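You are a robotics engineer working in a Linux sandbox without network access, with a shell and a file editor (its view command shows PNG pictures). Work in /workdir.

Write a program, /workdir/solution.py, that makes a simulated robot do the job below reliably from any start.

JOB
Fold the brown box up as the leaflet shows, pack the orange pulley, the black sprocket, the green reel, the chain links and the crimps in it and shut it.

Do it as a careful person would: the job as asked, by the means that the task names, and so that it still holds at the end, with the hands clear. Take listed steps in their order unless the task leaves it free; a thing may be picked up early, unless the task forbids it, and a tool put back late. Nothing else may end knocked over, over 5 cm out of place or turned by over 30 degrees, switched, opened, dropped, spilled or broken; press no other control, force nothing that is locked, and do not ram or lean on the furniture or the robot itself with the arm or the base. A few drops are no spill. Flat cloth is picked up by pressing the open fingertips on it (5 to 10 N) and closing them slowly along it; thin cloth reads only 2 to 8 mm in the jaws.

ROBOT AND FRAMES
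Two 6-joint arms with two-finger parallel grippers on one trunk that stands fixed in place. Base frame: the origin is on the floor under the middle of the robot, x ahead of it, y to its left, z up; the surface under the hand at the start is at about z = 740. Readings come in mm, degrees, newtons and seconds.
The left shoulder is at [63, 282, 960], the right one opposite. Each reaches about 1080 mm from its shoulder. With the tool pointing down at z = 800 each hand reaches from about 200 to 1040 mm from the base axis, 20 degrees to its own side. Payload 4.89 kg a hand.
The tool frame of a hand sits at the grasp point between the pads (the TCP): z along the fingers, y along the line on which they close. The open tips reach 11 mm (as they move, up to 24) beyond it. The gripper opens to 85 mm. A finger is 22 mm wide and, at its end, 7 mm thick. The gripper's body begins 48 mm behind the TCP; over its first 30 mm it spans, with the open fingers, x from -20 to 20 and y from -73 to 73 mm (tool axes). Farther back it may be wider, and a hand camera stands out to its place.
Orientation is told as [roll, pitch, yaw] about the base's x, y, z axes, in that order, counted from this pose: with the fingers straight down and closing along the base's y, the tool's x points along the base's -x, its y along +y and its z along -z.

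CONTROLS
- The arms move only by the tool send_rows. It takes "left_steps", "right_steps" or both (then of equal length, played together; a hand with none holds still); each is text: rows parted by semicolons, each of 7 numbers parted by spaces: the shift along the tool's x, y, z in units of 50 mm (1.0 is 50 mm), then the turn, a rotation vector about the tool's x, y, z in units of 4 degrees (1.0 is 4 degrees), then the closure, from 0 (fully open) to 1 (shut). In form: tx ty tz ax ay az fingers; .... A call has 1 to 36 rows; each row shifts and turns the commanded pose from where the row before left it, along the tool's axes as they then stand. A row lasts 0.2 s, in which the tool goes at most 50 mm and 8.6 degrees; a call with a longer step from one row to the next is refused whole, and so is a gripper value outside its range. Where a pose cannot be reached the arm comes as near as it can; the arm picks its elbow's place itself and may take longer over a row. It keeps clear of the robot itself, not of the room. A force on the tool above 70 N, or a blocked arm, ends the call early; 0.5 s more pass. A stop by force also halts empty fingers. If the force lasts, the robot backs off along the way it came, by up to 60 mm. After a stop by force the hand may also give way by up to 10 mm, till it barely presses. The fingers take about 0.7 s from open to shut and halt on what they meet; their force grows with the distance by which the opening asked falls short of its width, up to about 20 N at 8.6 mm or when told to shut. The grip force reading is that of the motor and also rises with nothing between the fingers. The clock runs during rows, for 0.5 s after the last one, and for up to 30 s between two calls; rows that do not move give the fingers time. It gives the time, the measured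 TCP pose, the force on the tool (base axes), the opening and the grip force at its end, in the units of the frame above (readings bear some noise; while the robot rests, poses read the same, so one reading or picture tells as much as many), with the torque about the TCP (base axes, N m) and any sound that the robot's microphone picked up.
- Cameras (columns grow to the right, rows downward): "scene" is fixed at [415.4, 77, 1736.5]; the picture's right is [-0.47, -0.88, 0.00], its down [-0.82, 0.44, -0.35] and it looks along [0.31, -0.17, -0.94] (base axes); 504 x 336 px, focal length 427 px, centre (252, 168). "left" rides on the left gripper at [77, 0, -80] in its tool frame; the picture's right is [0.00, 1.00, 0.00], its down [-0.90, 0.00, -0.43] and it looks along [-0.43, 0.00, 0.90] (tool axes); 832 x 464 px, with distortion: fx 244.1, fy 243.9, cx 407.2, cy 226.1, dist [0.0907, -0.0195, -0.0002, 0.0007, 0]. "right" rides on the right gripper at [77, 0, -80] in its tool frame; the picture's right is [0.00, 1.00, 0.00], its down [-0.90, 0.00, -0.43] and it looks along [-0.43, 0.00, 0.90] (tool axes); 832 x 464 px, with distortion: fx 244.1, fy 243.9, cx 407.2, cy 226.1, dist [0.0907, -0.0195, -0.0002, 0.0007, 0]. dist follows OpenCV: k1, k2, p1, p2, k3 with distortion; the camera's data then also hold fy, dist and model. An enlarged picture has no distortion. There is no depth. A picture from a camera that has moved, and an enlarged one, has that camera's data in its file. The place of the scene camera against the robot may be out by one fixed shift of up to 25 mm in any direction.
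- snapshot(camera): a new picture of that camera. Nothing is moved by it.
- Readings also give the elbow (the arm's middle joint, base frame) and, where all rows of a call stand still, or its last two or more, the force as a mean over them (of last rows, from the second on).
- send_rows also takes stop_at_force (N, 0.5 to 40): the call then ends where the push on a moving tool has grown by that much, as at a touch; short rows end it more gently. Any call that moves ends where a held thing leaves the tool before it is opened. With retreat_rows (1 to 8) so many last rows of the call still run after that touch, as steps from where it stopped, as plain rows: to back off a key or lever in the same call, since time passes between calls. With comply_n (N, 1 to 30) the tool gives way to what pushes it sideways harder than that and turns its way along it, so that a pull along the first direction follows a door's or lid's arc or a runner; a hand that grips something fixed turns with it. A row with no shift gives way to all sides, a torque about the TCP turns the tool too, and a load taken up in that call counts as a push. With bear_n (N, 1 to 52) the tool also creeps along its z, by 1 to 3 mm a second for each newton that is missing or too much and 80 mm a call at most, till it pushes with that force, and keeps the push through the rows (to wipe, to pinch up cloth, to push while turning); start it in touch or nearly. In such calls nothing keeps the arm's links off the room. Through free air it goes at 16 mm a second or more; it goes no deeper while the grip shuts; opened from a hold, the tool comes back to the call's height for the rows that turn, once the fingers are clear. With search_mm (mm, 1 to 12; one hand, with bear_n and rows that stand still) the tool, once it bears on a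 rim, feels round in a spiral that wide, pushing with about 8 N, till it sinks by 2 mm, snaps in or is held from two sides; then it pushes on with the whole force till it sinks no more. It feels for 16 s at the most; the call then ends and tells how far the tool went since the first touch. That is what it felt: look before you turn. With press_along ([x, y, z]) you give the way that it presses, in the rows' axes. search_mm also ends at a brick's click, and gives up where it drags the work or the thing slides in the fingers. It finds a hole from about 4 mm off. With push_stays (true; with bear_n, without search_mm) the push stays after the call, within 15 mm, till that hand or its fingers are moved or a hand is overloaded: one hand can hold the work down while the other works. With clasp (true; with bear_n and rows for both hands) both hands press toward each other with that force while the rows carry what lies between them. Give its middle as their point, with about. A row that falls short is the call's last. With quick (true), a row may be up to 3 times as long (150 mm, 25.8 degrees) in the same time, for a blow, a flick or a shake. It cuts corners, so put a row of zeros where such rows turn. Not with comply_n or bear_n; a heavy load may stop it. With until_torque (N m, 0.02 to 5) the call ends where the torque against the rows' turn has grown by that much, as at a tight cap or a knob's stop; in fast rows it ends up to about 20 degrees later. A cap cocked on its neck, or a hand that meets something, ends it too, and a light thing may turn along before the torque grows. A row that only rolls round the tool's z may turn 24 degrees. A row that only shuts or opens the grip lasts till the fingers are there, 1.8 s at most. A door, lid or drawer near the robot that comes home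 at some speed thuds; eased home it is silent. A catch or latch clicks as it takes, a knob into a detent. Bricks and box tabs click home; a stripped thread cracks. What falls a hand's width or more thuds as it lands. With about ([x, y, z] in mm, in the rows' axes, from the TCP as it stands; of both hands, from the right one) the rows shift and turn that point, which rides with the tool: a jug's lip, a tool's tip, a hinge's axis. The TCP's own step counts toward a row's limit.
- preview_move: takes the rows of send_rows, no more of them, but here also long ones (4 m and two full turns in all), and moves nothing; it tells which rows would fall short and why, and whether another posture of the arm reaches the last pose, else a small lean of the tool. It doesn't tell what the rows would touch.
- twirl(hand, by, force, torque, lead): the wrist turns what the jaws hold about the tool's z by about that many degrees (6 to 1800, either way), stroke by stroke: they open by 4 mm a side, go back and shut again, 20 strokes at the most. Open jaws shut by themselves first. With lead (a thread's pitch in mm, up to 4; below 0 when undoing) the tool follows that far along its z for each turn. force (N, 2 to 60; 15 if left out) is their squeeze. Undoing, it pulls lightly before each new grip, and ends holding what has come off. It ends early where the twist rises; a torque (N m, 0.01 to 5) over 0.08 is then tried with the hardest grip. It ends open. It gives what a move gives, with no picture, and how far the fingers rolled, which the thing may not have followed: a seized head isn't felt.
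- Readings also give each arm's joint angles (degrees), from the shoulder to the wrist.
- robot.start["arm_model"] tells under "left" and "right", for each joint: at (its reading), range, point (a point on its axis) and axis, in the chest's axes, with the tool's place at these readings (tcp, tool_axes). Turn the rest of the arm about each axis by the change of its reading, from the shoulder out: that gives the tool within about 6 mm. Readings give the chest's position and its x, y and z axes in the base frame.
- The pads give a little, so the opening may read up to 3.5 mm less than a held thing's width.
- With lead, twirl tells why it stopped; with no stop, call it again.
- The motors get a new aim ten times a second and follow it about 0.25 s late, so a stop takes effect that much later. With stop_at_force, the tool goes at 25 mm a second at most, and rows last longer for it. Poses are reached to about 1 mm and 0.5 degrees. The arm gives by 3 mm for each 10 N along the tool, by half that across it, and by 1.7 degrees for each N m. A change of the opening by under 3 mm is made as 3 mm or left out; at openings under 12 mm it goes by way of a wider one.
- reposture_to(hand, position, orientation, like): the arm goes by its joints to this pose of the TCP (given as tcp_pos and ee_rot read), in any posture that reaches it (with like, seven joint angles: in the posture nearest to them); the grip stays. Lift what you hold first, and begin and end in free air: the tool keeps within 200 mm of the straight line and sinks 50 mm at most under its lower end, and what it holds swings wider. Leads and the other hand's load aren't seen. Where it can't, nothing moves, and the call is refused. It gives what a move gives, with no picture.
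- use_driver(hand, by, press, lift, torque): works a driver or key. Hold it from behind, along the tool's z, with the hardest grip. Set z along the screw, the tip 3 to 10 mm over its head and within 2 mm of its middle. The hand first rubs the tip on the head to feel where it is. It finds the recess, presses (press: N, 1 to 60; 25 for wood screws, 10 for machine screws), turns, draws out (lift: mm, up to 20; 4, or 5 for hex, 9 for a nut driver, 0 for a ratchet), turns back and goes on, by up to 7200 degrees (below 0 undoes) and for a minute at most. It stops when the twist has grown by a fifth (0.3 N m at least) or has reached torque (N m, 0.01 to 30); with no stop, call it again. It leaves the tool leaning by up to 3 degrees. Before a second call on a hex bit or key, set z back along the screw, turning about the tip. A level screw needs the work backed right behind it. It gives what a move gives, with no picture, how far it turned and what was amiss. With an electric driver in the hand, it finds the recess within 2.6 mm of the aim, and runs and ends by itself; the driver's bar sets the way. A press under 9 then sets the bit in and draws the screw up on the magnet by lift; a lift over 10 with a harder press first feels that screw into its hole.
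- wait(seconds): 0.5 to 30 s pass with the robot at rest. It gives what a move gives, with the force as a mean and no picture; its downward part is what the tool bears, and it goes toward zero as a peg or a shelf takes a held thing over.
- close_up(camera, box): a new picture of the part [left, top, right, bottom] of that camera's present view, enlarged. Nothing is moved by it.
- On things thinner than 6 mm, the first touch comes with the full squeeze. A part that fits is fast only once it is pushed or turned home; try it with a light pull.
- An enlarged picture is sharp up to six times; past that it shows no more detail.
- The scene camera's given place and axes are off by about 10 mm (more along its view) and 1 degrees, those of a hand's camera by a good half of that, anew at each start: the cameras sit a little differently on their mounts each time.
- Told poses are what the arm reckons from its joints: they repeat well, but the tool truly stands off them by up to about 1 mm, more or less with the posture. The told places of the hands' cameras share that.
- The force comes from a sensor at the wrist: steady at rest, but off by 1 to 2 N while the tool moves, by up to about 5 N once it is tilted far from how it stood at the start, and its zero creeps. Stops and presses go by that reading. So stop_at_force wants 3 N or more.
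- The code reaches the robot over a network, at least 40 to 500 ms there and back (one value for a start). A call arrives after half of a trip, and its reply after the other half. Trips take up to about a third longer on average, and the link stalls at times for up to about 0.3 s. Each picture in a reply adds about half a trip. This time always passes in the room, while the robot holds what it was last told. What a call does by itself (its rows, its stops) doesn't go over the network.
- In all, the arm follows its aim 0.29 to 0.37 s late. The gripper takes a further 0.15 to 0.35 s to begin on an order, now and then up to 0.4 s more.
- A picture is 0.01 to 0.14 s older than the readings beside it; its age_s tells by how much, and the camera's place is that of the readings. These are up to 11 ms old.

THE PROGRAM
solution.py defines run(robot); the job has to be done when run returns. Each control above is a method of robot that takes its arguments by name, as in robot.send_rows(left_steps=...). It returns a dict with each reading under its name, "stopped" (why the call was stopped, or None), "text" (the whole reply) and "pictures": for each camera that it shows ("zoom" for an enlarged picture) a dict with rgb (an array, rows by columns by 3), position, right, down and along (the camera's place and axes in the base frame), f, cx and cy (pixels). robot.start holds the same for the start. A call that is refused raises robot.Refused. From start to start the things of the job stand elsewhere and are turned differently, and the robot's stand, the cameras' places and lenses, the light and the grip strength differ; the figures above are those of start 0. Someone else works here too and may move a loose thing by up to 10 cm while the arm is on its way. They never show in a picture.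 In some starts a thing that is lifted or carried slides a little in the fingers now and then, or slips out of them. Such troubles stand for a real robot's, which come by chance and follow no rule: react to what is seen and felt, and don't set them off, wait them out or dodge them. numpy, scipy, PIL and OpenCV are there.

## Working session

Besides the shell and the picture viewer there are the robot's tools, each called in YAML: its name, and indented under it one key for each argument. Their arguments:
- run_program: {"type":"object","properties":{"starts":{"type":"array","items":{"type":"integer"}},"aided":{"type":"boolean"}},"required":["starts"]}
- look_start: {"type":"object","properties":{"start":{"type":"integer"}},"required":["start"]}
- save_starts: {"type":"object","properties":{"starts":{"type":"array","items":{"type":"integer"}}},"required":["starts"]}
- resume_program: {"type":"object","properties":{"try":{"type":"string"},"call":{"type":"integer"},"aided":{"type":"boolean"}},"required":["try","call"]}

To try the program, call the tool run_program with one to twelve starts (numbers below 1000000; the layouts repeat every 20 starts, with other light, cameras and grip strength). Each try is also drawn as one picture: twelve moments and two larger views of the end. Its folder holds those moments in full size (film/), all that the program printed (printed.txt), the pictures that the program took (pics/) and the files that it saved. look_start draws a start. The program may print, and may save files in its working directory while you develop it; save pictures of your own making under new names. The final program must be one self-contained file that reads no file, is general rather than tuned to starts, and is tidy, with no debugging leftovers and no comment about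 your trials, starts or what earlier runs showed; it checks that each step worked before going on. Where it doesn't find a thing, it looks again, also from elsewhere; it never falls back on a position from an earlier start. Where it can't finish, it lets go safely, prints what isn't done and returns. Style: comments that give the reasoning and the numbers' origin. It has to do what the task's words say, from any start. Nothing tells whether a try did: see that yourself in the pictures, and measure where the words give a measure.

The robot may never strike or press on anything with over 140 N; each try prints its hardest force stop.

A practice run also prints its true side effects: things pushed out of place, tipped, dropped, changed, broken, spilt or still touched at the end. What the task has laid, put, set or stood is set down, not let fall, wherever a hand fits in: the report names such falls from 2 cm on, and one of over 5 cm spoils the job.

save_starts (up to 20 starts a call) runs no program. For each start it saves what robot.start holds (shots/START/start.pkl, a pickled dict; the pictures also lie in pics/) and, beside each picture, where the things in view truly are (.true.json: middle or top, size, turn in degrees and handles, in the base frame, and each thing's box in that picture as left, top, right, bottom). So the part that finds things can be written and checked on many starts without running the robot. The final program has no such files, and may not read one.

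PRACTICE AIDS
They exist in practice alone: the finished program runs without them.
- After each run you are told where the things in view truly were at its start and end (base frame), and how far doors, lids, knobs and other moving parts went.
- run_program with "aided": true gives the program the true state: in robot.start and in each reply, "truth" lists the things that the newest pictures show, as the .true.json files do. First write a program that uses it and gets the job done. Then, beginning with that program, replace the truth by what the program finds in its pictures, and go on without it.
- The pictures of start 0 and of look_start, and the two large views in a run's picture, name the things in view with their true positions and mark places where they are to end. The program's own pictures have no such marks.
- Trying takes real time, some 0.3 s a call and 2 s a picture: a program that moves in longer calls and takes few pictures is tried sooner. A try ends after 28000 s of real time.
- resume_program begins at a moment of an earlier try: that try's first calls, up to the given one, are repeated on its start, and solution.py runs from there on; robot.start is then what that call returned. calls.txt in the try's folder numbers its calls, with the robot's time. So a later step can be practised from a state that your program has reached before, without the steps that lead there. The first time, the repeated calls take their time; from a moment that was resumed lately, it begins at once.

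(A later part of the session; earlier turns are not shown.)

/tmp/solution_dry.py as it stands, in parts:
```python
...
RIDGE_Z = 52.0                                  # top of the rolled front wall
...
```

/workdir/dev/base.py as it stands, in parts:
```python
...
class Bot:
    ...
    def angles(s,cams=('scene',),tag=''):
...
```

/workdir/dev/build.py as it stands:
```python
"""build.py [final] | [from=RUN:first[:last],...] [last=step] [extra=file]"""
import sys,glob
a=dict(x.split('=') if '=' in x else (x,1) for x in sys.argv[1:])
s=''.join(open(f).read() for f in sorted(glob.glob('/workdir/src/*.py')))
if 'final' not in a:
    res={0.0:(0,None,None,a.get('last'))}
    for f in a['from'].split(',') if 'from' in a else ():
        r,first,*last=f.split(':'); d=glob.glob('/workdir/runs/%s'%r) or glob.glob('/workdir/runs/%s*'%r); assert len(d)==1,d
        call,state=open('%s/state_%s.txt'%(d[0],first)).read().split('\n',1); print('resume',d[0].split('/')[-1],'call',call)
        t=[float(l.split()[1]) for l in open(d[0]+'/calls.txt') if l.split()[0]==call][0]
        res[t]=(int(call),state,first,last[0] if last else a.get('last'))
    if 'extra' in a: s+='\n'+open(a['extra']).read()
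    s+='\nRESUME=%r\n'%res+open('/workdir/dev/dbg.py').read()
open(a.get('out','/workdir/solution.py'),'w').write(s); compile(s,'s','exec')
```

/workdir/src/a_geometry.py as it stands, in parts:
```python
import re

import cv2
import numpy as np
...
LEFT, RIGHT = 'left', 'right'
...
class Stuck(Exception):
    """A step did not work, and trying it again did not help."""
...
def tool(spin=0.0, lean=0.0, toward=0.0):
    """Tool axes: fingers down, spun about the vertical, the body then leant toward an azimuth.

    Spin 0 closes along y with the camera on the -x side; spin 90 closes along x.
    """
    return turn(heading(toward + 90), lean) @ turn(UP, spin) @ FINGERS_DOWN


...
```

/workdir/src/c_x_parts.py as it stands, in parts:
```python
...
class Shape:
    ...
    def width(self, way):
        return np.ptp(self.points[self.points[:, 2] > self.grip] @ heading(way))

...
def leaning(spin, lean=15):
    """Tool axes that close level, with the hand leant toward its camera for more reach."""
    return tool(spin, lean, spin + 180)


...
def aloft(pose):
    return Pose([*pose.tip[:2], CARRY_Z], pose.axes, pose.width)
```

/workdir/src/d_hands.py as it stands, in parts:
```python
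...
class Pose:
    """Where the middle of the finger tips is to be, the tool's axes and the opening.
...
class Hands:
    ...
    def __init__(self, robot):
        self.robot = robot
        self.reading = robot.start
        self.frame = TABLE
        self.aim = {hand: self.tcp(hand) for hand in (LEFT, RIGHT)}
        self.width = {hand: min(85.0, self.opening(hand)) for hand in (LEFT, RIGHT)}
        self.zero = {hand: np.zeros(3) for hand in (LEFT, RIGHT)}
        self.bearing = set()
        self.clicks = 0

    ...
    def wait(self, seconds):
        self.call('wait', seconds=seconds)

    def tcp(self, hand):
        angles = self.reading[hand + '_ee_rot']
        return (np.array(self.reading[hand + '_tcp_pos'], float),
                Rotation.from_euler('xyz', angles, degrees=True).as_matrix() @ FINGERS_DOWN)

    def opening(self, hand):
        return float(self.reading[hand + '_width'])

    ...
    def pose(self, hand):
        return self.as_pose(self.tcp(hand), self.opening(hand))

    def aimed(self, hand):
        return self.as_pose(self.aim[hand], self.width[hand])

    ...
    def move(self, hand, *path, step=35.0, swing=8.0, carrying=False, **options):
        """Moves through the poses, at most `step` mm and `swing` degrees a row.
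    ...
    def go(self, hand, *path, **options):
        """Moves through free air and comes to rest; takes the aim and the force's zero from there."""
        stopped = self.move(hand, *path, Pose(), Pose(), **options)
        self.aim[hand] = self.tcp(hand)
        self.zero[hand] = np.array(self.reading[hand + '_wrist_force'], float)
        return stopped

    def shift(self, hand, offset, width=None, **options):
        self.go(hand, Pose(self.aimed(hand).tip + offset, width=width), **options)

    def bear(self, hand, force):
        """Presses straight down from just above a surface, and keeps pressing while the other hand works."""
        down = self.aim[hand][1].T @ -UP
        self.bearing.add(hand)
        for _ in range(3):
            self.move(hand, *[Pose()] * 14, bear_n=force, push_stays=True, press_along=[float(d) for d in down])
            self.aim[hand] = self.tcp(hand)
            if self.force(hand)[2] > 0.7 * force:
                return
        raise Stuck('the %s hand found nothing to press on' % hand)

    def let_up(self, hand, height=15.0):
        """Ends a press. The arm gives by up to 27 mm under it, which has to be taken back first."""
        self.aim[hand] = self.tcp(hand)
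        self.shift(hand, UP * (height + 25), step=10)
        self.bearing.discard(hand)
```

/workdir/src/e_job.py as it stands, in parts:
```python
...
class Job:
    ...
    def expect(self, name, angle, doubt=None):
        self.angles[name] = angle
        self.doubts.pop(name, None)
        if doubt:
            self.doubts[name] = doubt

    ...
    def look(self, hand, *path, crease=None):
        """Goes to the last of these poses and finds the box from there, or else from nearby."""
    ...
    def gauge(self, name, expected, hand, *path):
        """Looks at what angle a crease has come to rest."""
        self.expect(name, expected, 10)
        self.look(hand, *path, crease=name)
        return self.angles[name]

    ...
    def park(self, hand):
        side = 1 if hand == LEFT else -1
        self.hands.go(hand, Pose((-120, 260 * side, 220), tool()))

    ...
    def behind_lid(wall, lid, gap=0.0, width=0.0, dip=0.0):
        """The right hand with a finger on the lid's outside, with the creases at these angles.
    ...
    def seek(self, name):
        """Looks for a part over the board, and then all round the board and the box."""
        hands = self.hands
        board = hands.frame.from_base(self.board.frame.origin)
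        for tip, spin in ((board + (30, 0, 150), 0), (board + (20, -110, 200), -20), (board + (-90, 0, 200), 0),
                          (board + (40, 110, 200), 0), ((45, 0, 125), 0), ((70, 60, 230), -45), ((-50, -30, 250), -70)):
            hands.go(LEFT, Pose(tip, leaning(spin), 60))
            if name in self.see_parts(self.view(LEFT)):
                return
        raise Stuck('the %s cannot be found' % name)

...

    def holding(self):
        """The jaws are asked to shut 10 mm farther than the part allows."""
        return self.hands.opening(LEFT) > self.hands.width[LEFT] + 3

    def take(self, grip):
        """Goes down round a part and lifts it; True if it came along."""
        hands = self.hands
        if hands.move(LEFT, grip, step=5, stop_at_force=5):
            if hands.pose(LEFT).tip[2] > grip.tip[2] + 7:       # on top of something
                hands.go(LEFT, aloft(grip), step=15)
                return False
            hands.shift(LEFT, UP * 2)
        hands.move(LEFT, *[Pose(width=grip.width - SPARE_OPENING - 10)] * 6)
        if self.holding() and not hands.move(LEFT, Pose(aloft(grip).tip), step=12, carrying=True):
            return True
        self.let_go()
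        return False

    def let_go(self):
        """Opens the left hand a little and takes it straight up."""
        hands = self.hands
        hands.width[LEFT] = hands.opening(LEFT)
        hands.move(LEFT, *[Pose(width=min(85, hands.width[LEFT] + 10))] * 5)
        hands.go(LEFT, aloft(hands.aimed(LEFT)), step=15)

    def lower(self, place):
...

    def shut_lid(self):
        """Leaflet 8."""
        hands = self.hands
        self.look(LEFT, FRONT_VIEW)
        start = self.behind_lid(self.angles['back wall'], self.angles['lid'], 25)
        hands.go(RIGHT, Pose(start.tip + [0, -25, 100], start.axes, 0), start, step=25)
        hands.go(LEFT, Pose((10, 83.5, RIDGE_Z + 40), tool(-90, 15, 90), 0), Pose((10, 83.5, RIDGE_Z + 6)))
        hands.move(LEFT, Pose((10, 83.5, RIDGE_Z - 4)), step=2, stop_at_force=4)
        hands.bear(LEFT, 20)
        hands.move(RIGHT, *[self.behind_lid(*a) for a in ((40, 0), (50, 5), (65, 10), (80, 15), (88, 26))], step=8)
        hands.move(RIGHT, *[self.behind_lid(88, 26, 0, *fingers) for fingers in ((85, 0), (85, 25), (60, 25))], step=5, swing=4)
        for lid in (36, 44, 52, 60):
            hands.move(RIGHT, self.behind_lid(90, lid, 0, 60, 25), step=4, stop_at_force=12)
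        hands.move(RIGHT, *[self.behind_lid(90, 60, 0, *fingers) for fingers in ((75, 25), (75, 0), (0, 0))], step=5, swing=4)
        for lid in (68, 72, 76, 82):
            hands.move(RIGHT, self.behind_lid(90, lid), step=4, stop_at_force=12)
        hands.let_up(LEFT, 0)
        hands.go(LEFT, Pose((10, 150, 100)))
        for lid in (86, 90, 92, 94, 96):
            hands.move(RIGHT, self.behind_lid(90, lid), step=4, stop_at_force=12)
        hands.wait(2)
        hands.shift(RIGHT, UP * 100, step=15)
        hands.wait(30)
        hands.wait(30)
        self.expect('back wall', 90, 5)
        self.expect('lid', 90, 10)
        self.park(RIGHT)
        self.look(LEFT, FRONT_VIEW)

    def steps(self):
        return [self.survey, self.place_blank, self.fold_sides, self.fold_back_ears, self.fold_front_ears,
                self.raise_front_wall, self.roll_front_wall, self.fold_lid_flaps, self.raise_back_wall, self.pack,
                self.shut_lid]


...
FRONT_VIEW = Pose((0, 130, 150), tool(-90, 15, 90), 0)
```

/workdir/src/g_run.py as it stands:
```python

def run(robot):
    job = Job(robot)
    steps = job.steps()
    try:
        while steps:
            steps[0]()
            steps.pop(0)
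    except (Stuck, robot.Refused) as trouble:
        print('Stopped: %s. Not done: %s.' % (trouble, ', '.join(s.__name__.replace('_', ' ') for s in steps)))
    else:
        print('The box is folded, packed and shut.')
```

```bash
cd /workdir; cut -c1-200 runs/052_start2/printed.txt | head -40; grep -v "look:\|seek" runs/052_start2/trace.txt | cut -c1-170 | head -90 | sed 's/aim \[[^]]*\]//'
```

```text
== pack call 228 t 0
  231 l (135, 0) [ 733.5 -101.6    1.6] err [-0.6 -0.3  0.2] ridge 82/86 fs 89/89 fbe 96/94 iw 97/94 fw 90/89 flap 89/85 bw 43/43 fw 87/87 nw 66/65
    231 pull(39,270,10) e0.9 spro(78,190,10) e1.2 reel(125,270,10) e1.8
    233 spro(77,190,10) e0.2 reel(123,268,10) e0.7 link(168,187,10) e1.4 y1 crim(215,266,10) e1.0 y-1
    235 spro(77,189,10) e0.6 reel(124,268,10) e0.7 link(167,187,10) e0.1 y-1 crim(215,266,10) e1.3 y-2
    237 pull(39,271,10) e0.5 spro(77,189,10) e0.9 reel(123,268,10) e0.7 link(171,186,10) e4.5 y6
    239 pull(38,271,10) e1.2
  246 l (81, 0) [ 733.3 -102.1    1.6] err [-0.7 -0.9  0.3] nbe 86/93 ns 89/89
  253 l (134, 0) [ 733.3 -101.7    1.6] err [-0.7 -0.4  0.2] nbe 86/93
    253 pull(48,-24,3) e1.1 spro(78,190,10) e1.0 reel(125,270,10) e1.6
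    255 spro(77,189,10) e0.3 reel(124,268,10) e0.8 link(169,186,10) e2.2 y3 crim(215,266,10) e1.3 y-2
    257 pull(47,-21,3) e3.7 spro(77,189,10) e0.1 reel(123,268,10) e1.7
  264 l (141, 0) [ 733.8 -102.3    1.5] err [-0.2 -1.   0.2] nbe 86/93
  271 l (137, 0) [ 733.5 -101.7    1.6] err [-0.5 -0.4  0.2] 
    271 pull(48,-24,3) e0.8 spro(-50,-23,3) e1.1 reel(125,269,10) e0.6
    273 reel(124,268,10) e0.5 link(170,186,10) e2.8 y2 crim(215,266,10) e1.2 y-2
    275 reel(124,268,10) e0.3
  282 l (131, 1) [ 733.9 -102.     1.6] err [-0.1 -0.8  0.3] nbe 86/93 lid 6/5
  289 l (133, 0) [ 733.2 -102.     1.7] err [-0.8 -0.7  0.2] 
    289 pull(48,-24,3) e0.9 spro(-50,-23,3) e0.8 reel(-1,-37,3) e0.3
    291 link(170,187,10) e2.6 y2 crim(215,267,10) e1.0 y-2
    293 link(167,186,10) e1.1 y-1 crim(214,265,10) e0.9 y0
  300 l (69, 0) [ 733.6 -101.5    1.9] err [-0.4 -0.3  0.5] nbe 86/93
  307 l (135, 0) [ 733.2 -101.6    1.6] err [-0.8 -0.3  0.1] 
    307 pull(48,-25,3) e0.9 spro(-50,-23,3) e1.2 reel(-1,-37,3) e0.6 link(28,34,3) e0.7 y-1
    309 crim(215,266,10) e0.8 y-2
    311 crim(214,265,10) e0.7 y-0
  318 l (127, 0) [ 733.4 -102.2    1.7] err [-0.6 -1.   0.4] nfe 90/90 nbe 86/93
  325 l (136, 0) [ 733.5 -101.4    1.6] err [-0.5 -0.1  0.1] 
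    325 pull(48,-25,3) e0.8 spro(-50,-23,3) e0.7 reel(-1,-37,3) e0.6 link(28,33,3) e0.4 y0 crim(-30,31,3) e1.0 y-1
== shut_lid call 325 t 844
  327 l (181, 0) [ 733.3 -100.2    1.4] err [-0.7  0.9  0.1] 
   > 351 ['shut_lid:1401'] stopped in row 4 (right hand): the held thing left the tool; the commanded pose is now the
  357 l (204, 0) [734.  -99.9   1.1] err [-1.   1.6 -0.4] flap 89/88 lid 90/92 nw 66/88 bw 90/90
The box is folded, packed and shut.
  358 end [734.  -99.9   1.1] err [-1.   1.6 -0.4] nw 66/88
calls 358 t 977.8 cpu 17
                                                                                                                                                                                                        
229 t633 pack:1368 park:896 | r tip [-119.8 -259.4  219.5]  F [-2.   0.8 -0.2] w 0.0 g 28 ridge=86 flap=85 fw=89 iw=94 nw=65 lid=5 fs=89 ns=89 
238 t651 transfer:1345 approach:1304 | l tip [ 38.6 271.2  75.2]  F [-0.3 -0.6  0.7] w 59.6 g 0 nfe=90 
240 t653 transfer:1345 approach:1302 | l tip [ 38.5 270.9  74.1]  F [-0.5  0.6 -0.5] w 59.6 g 0  
241 t656 transfer:1346 take:1316 | l tip [ 37.6 271.   15.7]  F [-0.1 -0.2  0. ] w 59.6 g 0  
242 t659 transfer:1346 take:1321 | l tip [ 37.3 271.1  16.1]  F [ 0.4 -0.5 -0.8] w 43.3 g 32  
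243 t661 transfer:1346 take:1322 | l tip [ 37.3 271.2  75.1]  F [ 0.1 -0.3 -0.8] w 43.3 g 31  
244 t665 pack:1376 transfer:1351 | l tip [ 46.1 -23.9  75.6]  F [-0.2 -0.3 -1.4] w 43.3 g 32  
247 t668 transfer:1354 lower:1337 | l tip [ 48.4 -24.1  74.4]  F [ 0.2 -0.7  1.1] w 43.3 g 32  
248 t672 transfer:1354 lower:1338 | l tip [ 47.5 -23.7  17. ]  F [0.2 1.  0. ] w 43.3 g 32  
249 t674 transfer:1354 lower:1339 | l tip [ 47.4 -23.6   9.2]  F [0.9 0.5 3.6] w 43.3 g 32  
250 t676 transfer:1355 let_go:1331 | l tip [ 46.9 -23.8   6.6]  F [-0.1  0.9 -0.3] w 53.1 g 0  
251 t679 transfer:1355 let_go:1332 | l tip [ 46.6 -23.6  74.4]  F [-0.2  0.6 -0.4] w 53.1 g 0  
256 t688 transfer:1345 approach:1304 | l tip [ 77.7 189.1  73.9]  F [-0.  -0.2 -0.3] w 38.0 g 0  
258 t691 transfer:1345 approach:1302 | l tip [ 76.7 189.4  73.7]  F [-0.4  0.6  0.8] w 38.0 g 0  
259 t694 transfer:1346 take:1316 | l tip [ 76.2 189.3  17.6]  F [ 0.1 -0.3  0. ] w 38.0 g 0  
260 t697 transfer:1346 take:1321 | l tip [ 76.6 189.4  18.2]  F [-0.2  0.1 -0.2] w 22.5 g 37  
261 t699 transfer:1346 take:1322 | l tip [ 76.8 189.5  74.4]  F [-0.3 -0.1 -1.7] w 22.5 g 37  
262 t702 pack:1376 transfer:1351 | l tip [-48.7 -23.   73.6]  F [ 0.6 -0.2 -1.5] w 22.5 g 37  
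265 t706 transfer:1354 lower:1337 | l tip [-49.  -22.4  74.5]  F [-0.5  0.7 -0.8] w 22.1 g 37  
266 t709 transfer:1354 lower:1338 | l tip [-49.4 -22.2  19.3]  F [-0.3 -0.1  1.8] w 22.1 g 37  
267 t712 transfer:1354 lower:1339 | l tip [-49.3 -22.2  11. ]  F [-1.2 -0.3  5.3] w 22.1 g 38  
268 t715 transfer:1355 let_go:1331 | l tip [-49.5 -22.4   9.2]  F [ 0.4 -0.7  2.8] w 32.3 g 0  
269 t717 transfer:1355 let_go:1332 | l tip [-49.8 -21.9  74.2]  F [-0.3 -0.5  0.9] w 32.3 g 0  
274 t726 transfer:1345 approach:1304 | l tip [122.6 267.7  73.9]  F [ 0.2 -0.3 -0.3] w 57.1 g 0  
276 t729 transfer:1345 approach:1302 | l tip [124.  268.4  74. ]  F [-0.3  0.   0.8] w 57.1 g 0  
277 t733 transfer:1346 take:1316 | l tip [124.6 267.8  14. ]  F [-0.4  0.2 -0.6] w 57.1 g 0  
278 t735 transfer:1346 take:1321 | l tip [124.1 268.2  15.2]  F [-0.3  0.5 -1.7] w 44.1 g 33  
279 t737 transfer:1346 take:1322 | l tip [123.8 267.7  74.6]  F [-0.7  0.8 -1.2] w 44.1 g 32  
280 t742 pack:1376 transfer:1351 | l tip [ -2.4 -36.7  73.5]  F [-0.1  1.  -1.1] w 44.1 g 32  
283 t745 transfer:1354 lower:1337 | l tip [ -1.1 -37.   75.2]  F [-0.6 -0.3  0.4] w 44.1 g 32  
284 t748 transfer:1354 lower:1338 | l tip [ -1.3 -37.3  16.8]  F [-0.2 -0.7  0.2] w 44.1 g 33  
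285 t751 transfer:1354 lower:1339 | l tip [ -1.9 -37.1   7.4]  F [ 0.3 -0.7  2.7] w 44.1 g 33  
286 t753 transfer:1355 let_go:1331 | l tip [ -1.5 -37.2   6. ]  F [ 0.2 -0.1  0.3] w 54.8 g 0  
287 t755 transfer:1355 let_go:1332 | l tip [ -1.8 -37.1  73.9]  F [ 0.2 -0.4  0.6] w 54.8 g 0  
292 t767 transfer:1345 approach:1304 | l tip [170.1 187.3  73.7]  F [0.1 0.8 1.1] w 49.1 g 0  
294 t771 transfer:1345 approach:1302 | l tip [167.3 185.8  74.8]  F [ 0.3 -0.7 -0.8] w 49.1 g 0  
295 t774 transfer:1346 take:1316 | l tip [167.5 186.   15.2]  F [-0.8 -0.1  1. ] w 49.1 g 0  
296 t777 transfer:1346 take:1321 | l tip [167.2 185.8  15.2]  F [-0.7  0.1  0.8] w 33.2 g 37  
297 t779 transfer:1346 take:1322 | l tip [167.1 185.8  74.2]  F [-0.7  0.5 -0.6] w 33.2 g 37  
298 t783 pack:1376 transfer:1351 | l tip [27.9 30.7 75. ]  F [-0.4  0.1  0.3] w 33.2 g 36  
301 t786 transfer:1354 lower:1337 | l tip [27.7 31.2 75. ]  F [ 0.3  0.4 -0.4] w 33.2 g 38  
302 t790 transfer:1354 lower:1338 | l tip [28.2 31.7 15.8]  F [-0.  -0.6  0.2] w 33.2 g 37  
303 t792 transfer:1354 lower:1339 | l tip [28.3 31.7  8.1]  F [-0.  -0.4  1.4] w 33.2 g 36  ['stopped in row 8 (left hand): the force on the tool changed
304 t794 transfer:1355 let_go:1331 | l tip [28.  32.2  8.6]  F [-0.1 -0.4  0.9] w 43.3 g 0  
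305 t796 transfer:1355 let_go:1332 | l tip [28.2 32.1 74. ]  F [-0.5 -0.3  0.4] w 43.3 g 0  
310 t810 transfer:1345 approach:1304 | l tip [215.  265.3  74.2]  F [-1.1  0.4  0.5] w 45.1 g 0  
312 t814 transfer:1345 approach:1302 | l tip [214.1 265.3  74.4]  F [ 0.5 -0.   0. ] w 45.1 g 0  
313 t817 transfer:1346 take:1316 | l tip [214.1 265.7  14.5]  F [0.5 0.4 0.7] w 45.1 g 0  
314 t820 transfer:1346 take:1321 | l tip [213.9 265.3  14.7]  F [ 0.4 -0.2  0.4] w 29.2 g 37  
315 t822 transfer:1346 take:1322 | l tip [213.9 265.3  74.1]  F [0.7 0.3 0. ] w 29.2 g 37  
316 t828 pack:1376 transfer:1351 | l tip [-29.7  30.6  74.5]  F [ 0.7  0.4 -0.4] w 29.2 g 37  
319 t831 transfer:1354 lower:1337 | l tip [-30.4  31.2  74.4]  F [ 0.1 -0.2 -0.1] w 29.2 g 37  
320 t835 transfer:1354 lower:1338 | l tip [-29.9  31.4  16.5]  F [ 0.3 -0.3  0.3] w 29.2 g 37  
321 t837 transfer:1354 lower:1339 | l tip [-29.8  31.8   7.8]  F [0.4 0.5 0.8] w 29.2 g 37  ['stopped in row 8 (left hand): the force on the tool chan
322 t839 transfer:1355 let_go:1331 | l tip [-29.1  31.1   7.7]  F [-0.4  0.2  0.9] w 39.3 g 0  
323 t842 transfer:1355 let_go:1332 | l tip [-30.   30.4  74.1]  F [ 0.6 -0.   0. ] w 39.3 g 0  
328 t854 shut_lid:1385 | r tip [ -31.  -236.8  101.9]  F [ 1.3 -2.4  0.7] w 0.0 g 28  
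329 t856 shut_lid:1386 | l tip [10.1 83.2 58.4]  F [0.1 0.4 0.4] w 0.0 g 30  
330 t858 shut_lid:1387 | l tip [ 9.9 83.3 49.2]  F [-0.9 -0.8  2.4] w 0.0 g 28  
331 t862 shut_lid:1388 bear:761 | l tip [10.  83.  48.8]  F [-5.1  1.1 18.8] w 0.0 g 28  
332 t870 shut_lid:1389 | r tip [-31.2 -41.2 164.2]  F [ 0.1 -0.6  0.1] w 0.0 g 28 lid=23 
333 t875 shut_lid:1390 | r tip [-58.9 -35.  153. ]  F [-3.3 -1.2 -0.1] w 60.5 g 2 nw=82 
334 t877 shut_lid:1392 | r tip [-58.3  -9.2 140.3]  F [-2.2 -3.4 -1. ] w 60.5 g 2 nw=86 lid=35 
335 t879 shut_lid:1392 | r tip [-58.1   5.6 128.4]  F [-3.7 -2.9 -0.9] w 60.5 g 2 lid=43 
336 t881 shut_lid:1392 | r tip [-58.1  17.4 116.4]  F [-1.  -2.   0.6] w 60.5 g 1 lid=50 
337 t883 shut_lid:1392 | r tip [-57.8  27.8 101.4]  F [-2.2 -2.2 -0.1] w 60.5 g 2 lid=58 
338 t887 shut_lid:1393 | r tip [-30.4  22.4 111.8]  F [-0.5 -0.1 -0.1] w 0.0 g 29  
339 t889 shut_lid:1395 | r tip [-30.1  29.   98.9]  F [-1.  -1.9  1.5] w 0.0 g 28 lid=66 nw=87 
340 t890 shut_lid:1395 | r tip [-30.1  31.9  91.2]  F [ 0.5 -0.1  2.4] w 0.0 g 28 flap=94 lid=71 
341 t892 shut_lid:1395 | r tip [-30.2  33.9  83.9]  F [-0.2 -0.7  1.8] w 0.0 g 28 flap=97 lid=75 
342 t893 shut_lid:1395 | r tip [-30.   36.8  73.1]  F [0.9 0.4 0.8] w 0.0 g 28 lid=80 
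343 t895 shut_lid:1396 let_up:770 | l tip [ 9.8 83.9 63.8]  F [-0.  -0.4 -1. ] w 0.0 g 31  
344 t897 shut_lid:1397 | l tip [ 10.3 149.1 100.1]  F [-0.4  0.3 -0.9] w 0.0 g 30  
345 t898 shut_lid:1399 | r tip [-29.9  38.3  65. ]  F [ 0.6 -0.   1.2] w 0.0 g 28 lid=85 flap=94 bw=91 
346 t900 shut_lid:1399 | r tip [-29.6  39.3  56.7]  F [-0.3 -0.3  1.8] w 0.0 g 29 lid=89 flap=91 
347 t901 shut_lid:1399 | r tip [-29.7  39.2  53.9]  F [-0.6  0.   2.7] w 0.0 g 28 lid=90 
348 t902 shut_lid:1399 | r tip [-29.8  38.9  50.9]  F [-1.7  0.8  5.3] w 0.0 g 27 lid=92 flap=88 
349 t903 shut_lid:1399 | r tip [-29.8  38.9  50.8]  F [-3.8  0.7 13.5] w 0.0 g 28  
350 t906 shut_lid:1400 | l tip [ 10.  149.2 100.4]  F [ 0.2 -0.   0.2] w 0.0 g 30 r tip [-29.8  38.9  50.8] aim [-31.   39.4  45.6] F [-3.6  0.8 13
351 t908 shut_lid:1401 | r tip [-29.8  38.9  87.3]  F [-0.3  0.6 -0.9] w 0.0 g 31  ['stopped in row 4 (right hand): the held thing left the tool;']
352 t911 shut_lid:1401 | r tip [-31.8  39.6 147.1]  F [-0.2  1.  -1.2] w 0.0 g 31  
353 t941 shut_lid:1402 | l tip [ 10.3 149.2 100.1]  F [-0.3 -0.4  1. ] w 0.0 g 30 r tip [-31.5  39.4 146.7] aim [-31.8  39.6 147.1] F [ 0.4 -0.1  0
354 t972 shut_lid:1403 | l tip [ 10.3 149.2 100.2]  F [-0.2 -0.4  1.3] w 0.0 g 30 r tip [-31.5  39.4 146.7] aim [-31.8  39.6 147.1] F [ 0.4 -0.   0
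355 t976 shut_lid:1406 park:896 | r tip [-120.3 -260.3  219.2]  F [-1.2  1.5  1. ] w 0.0 g 31  
```

View /workdir/runs/052_start2/film.png

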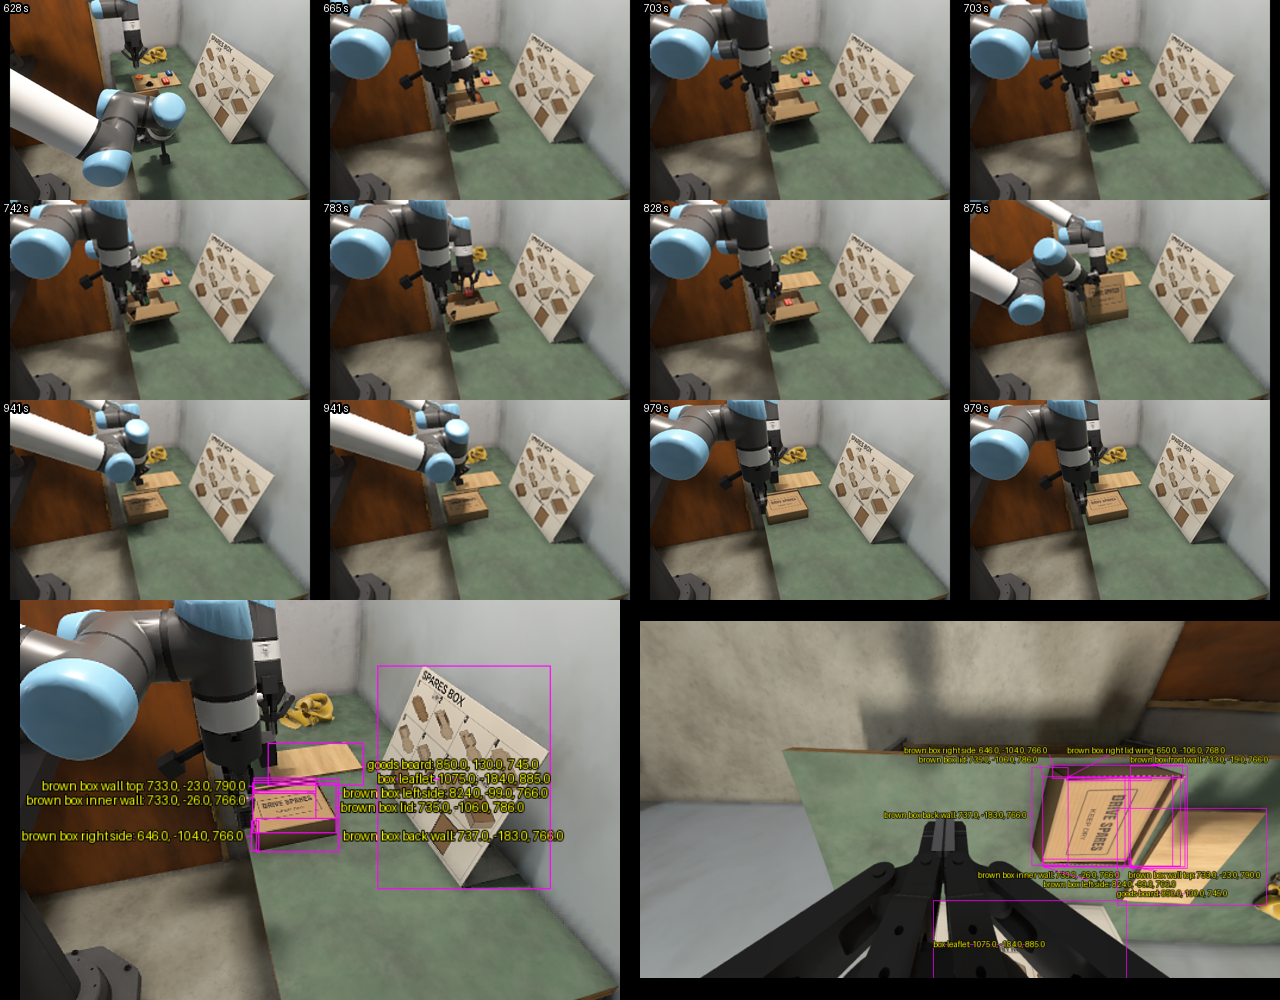

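```bash
cd /workdir; python3 - <<'E'
p='src/e_job.py'; s=open(p).read()
a=s.index('    def shut_lid(self):'); b=s.index('    def steps(self):')
s=s[:a]+'''    # ------------------------------------------------------------ shutting

    def tuck_wings(self):
        """Stands the back wall up and brings the lid down till both wings are inside; False if it jams."""
        hands = self.hands
        hands.move(RIGHT, *[self.behind_lid(*a) for a in ((40, 0), (50, 5), (65, 10), (80, 15), (88, 26))], step=8)
        # The second finger opens past the near wing, dips and pushes it in.
        hands.move(RIGHT, *[self.behind_lid(88, 26, 0, *finger) for finger in ((85, 0), (85, 25), (60, 25))], step=5, swing=4)
        jammed = hands.move(RIGHT, *[self.behind_lid(90, lid, 0, 60, 25) for lid in (36, 44, 52, 60)],
                            step=4, stop_at_force=12)
        if not jammed:
            hands.move(RIGHT, *[self.behind_lid(90, 60, 0, *finger) for finger in ((75, 25), (75, 0), (0, 0))], step=5, swing=4)
        return not jammed

    def bring_lid_down(self):
        """One try at shutting the lid, from where it stands."""
        hands = self.hands
        self.look(LEFT, FRONT_VIEW)
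        start = self.behind_lid(self.angles['back wall'], self.angles['lid'], 25)
        hands.go(RIGHT, Pose(start.tip + [0, -25, 100], start.axes, 0), start, step=25)
        # The left fingers hold the box by the ridge, and their slanting side funnels the flap inside.
        hands.go(LEFT, Pose((10, 83.5, RIDGE_Z + 40), tool(-90, 15, 90), 0), Pose((10, 83.5, RIDGE_Z + 6)))
        hands.move(LEFT, Pose((10, 83.5, RIDGE_Z - 4)), step=2, stop_at_force=4)
        hands.bear(LEFT, 20)
        free = (self.angles['lid'] > 55 or self.tuck_wings()) and not hands.move(
            RIGHT, *[self.behind_lid(90, lid) for lid in (68, 75, 82)], step=4, stop_at_force=12)
        hands.let_up(LEFT, 0)
        hands.go(LEFT, Pose((10, 150, 100)))
        if free:
            hands.move(RIGHT, *[self.behind_lid(90, lid) for lid in (90, 96)], step=3, stop_at_force=12)
            hands.wait(10)
        hands.shift(RIGHT, [0, -20, 100], step=15)
        self.park(RIGHT)

    def shut_lid(self):
        """Leaflet 8. A lid that springs back does so within seconds; it is looked at from the side."""
        for _ in range(3):
            self.bring_lid_down()
            self.hands.wait(10)
            self.expect('back wall', 90, 5)
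            for name in ('near wing', 'far wing', 'flap'):
                self.expect(name, 88)
            if self.gauge('lid', 90, LEFT, Pose((-60, 20, 140), leaning(0))) > 86:
                return
        raise Stuck('the lid does not stay shut')

    def withdraw(self):
        """Sets down what a hand still holds, lets go and lifts both hands clear."""
        hands = self.hands
        for hand in (LEFT, RIGHT):
            with suppress(Stuck, self.robot.Refused):
                hands.aim[hand] = hands.tcp(hand)
                if hands.holding(hand):
                    hands.move(hand, Pose([*hands.pose(hand).tip[:2], 3]), step=3, stop_at_force=4, carrying=True)
                    hands.release(hand)
                hands.let_up(hand, max(0.0, 160 - hands.pose(hand).tip[2]))

'''+s[b:]
s=s.replace('''    def holding(self):
        """The jaws are asked to shut 10 mm farther than the part allows."""
        return self.hands.opening(LEFT) > self.hands.width[LEFT] + 3

''','')
s=s.replace("self.holding()","hands.holding(LEFT)")
s=s.replace('''        """Opens the left hand a little and takes it straight up."""
        hands = self.hands
        hands.width[LEFT] = hands.opening(LEFT)
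        hands.move(LEFT, *[Pose(width=min(85, hands.width[LEFT] + 10))] * 5)
        hands.go(LEFT, aloft(hands.aimed(LEFT)), step=15)
''','''        self.hands.release(LEFT)
        self.hands.go(LEFT, aloft(self.hands.aimed(LEFT)), step=15)
''')
s=s.replace("((board + (30, 0, 150), 0),","((board + (-10, 0, 200), 0),")
open(p,'w').write(s)
p='src/d_hands.py'; s=open(p).read()
s=s.replace("        self.bearing = set()\n","").replace("        self.bearing.add(hand)\n","").replace("        self.bearing.discard(hand)\n","")
s+='''
    def holding(self, hand):
        """True if something keeps the jaws from shutting as far as they were asked to."""
        return self.opening(hand) > self.width[hand] + 3

    def release(self, hand):
        self.width[hand] = self.opening(hand)
        self.move(hand, *[Pose(width=min(85, self.width[hand] + 10))] * 5)
'''
open(p,'w').write(s)
p='src/a_geometry.py'; s=open(p).read()
s=s.replace("import re\n","import re\nfrom contextlib import suppress\n")
open(p,'w').write(s)
open('src/g_run.py','w').write('''

def run(robot):
    job = Job(robot)
    steps = job.steps()
    try:
        while steps:
            steps[0]()
            steps.pop(0)
    except (Stuck, robot.Refused) as trouble:
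        print('Stopped: %s. Not done: %s.' % (trouble, ', '.join(s.__name__.replace('_', ' ') for s in steps)))
    else:
        print('The box is folded, packed and shut.')
    finally:
        job.withdraw()
''')
E
python3 dev/build.py
```

```text
(no output)
```

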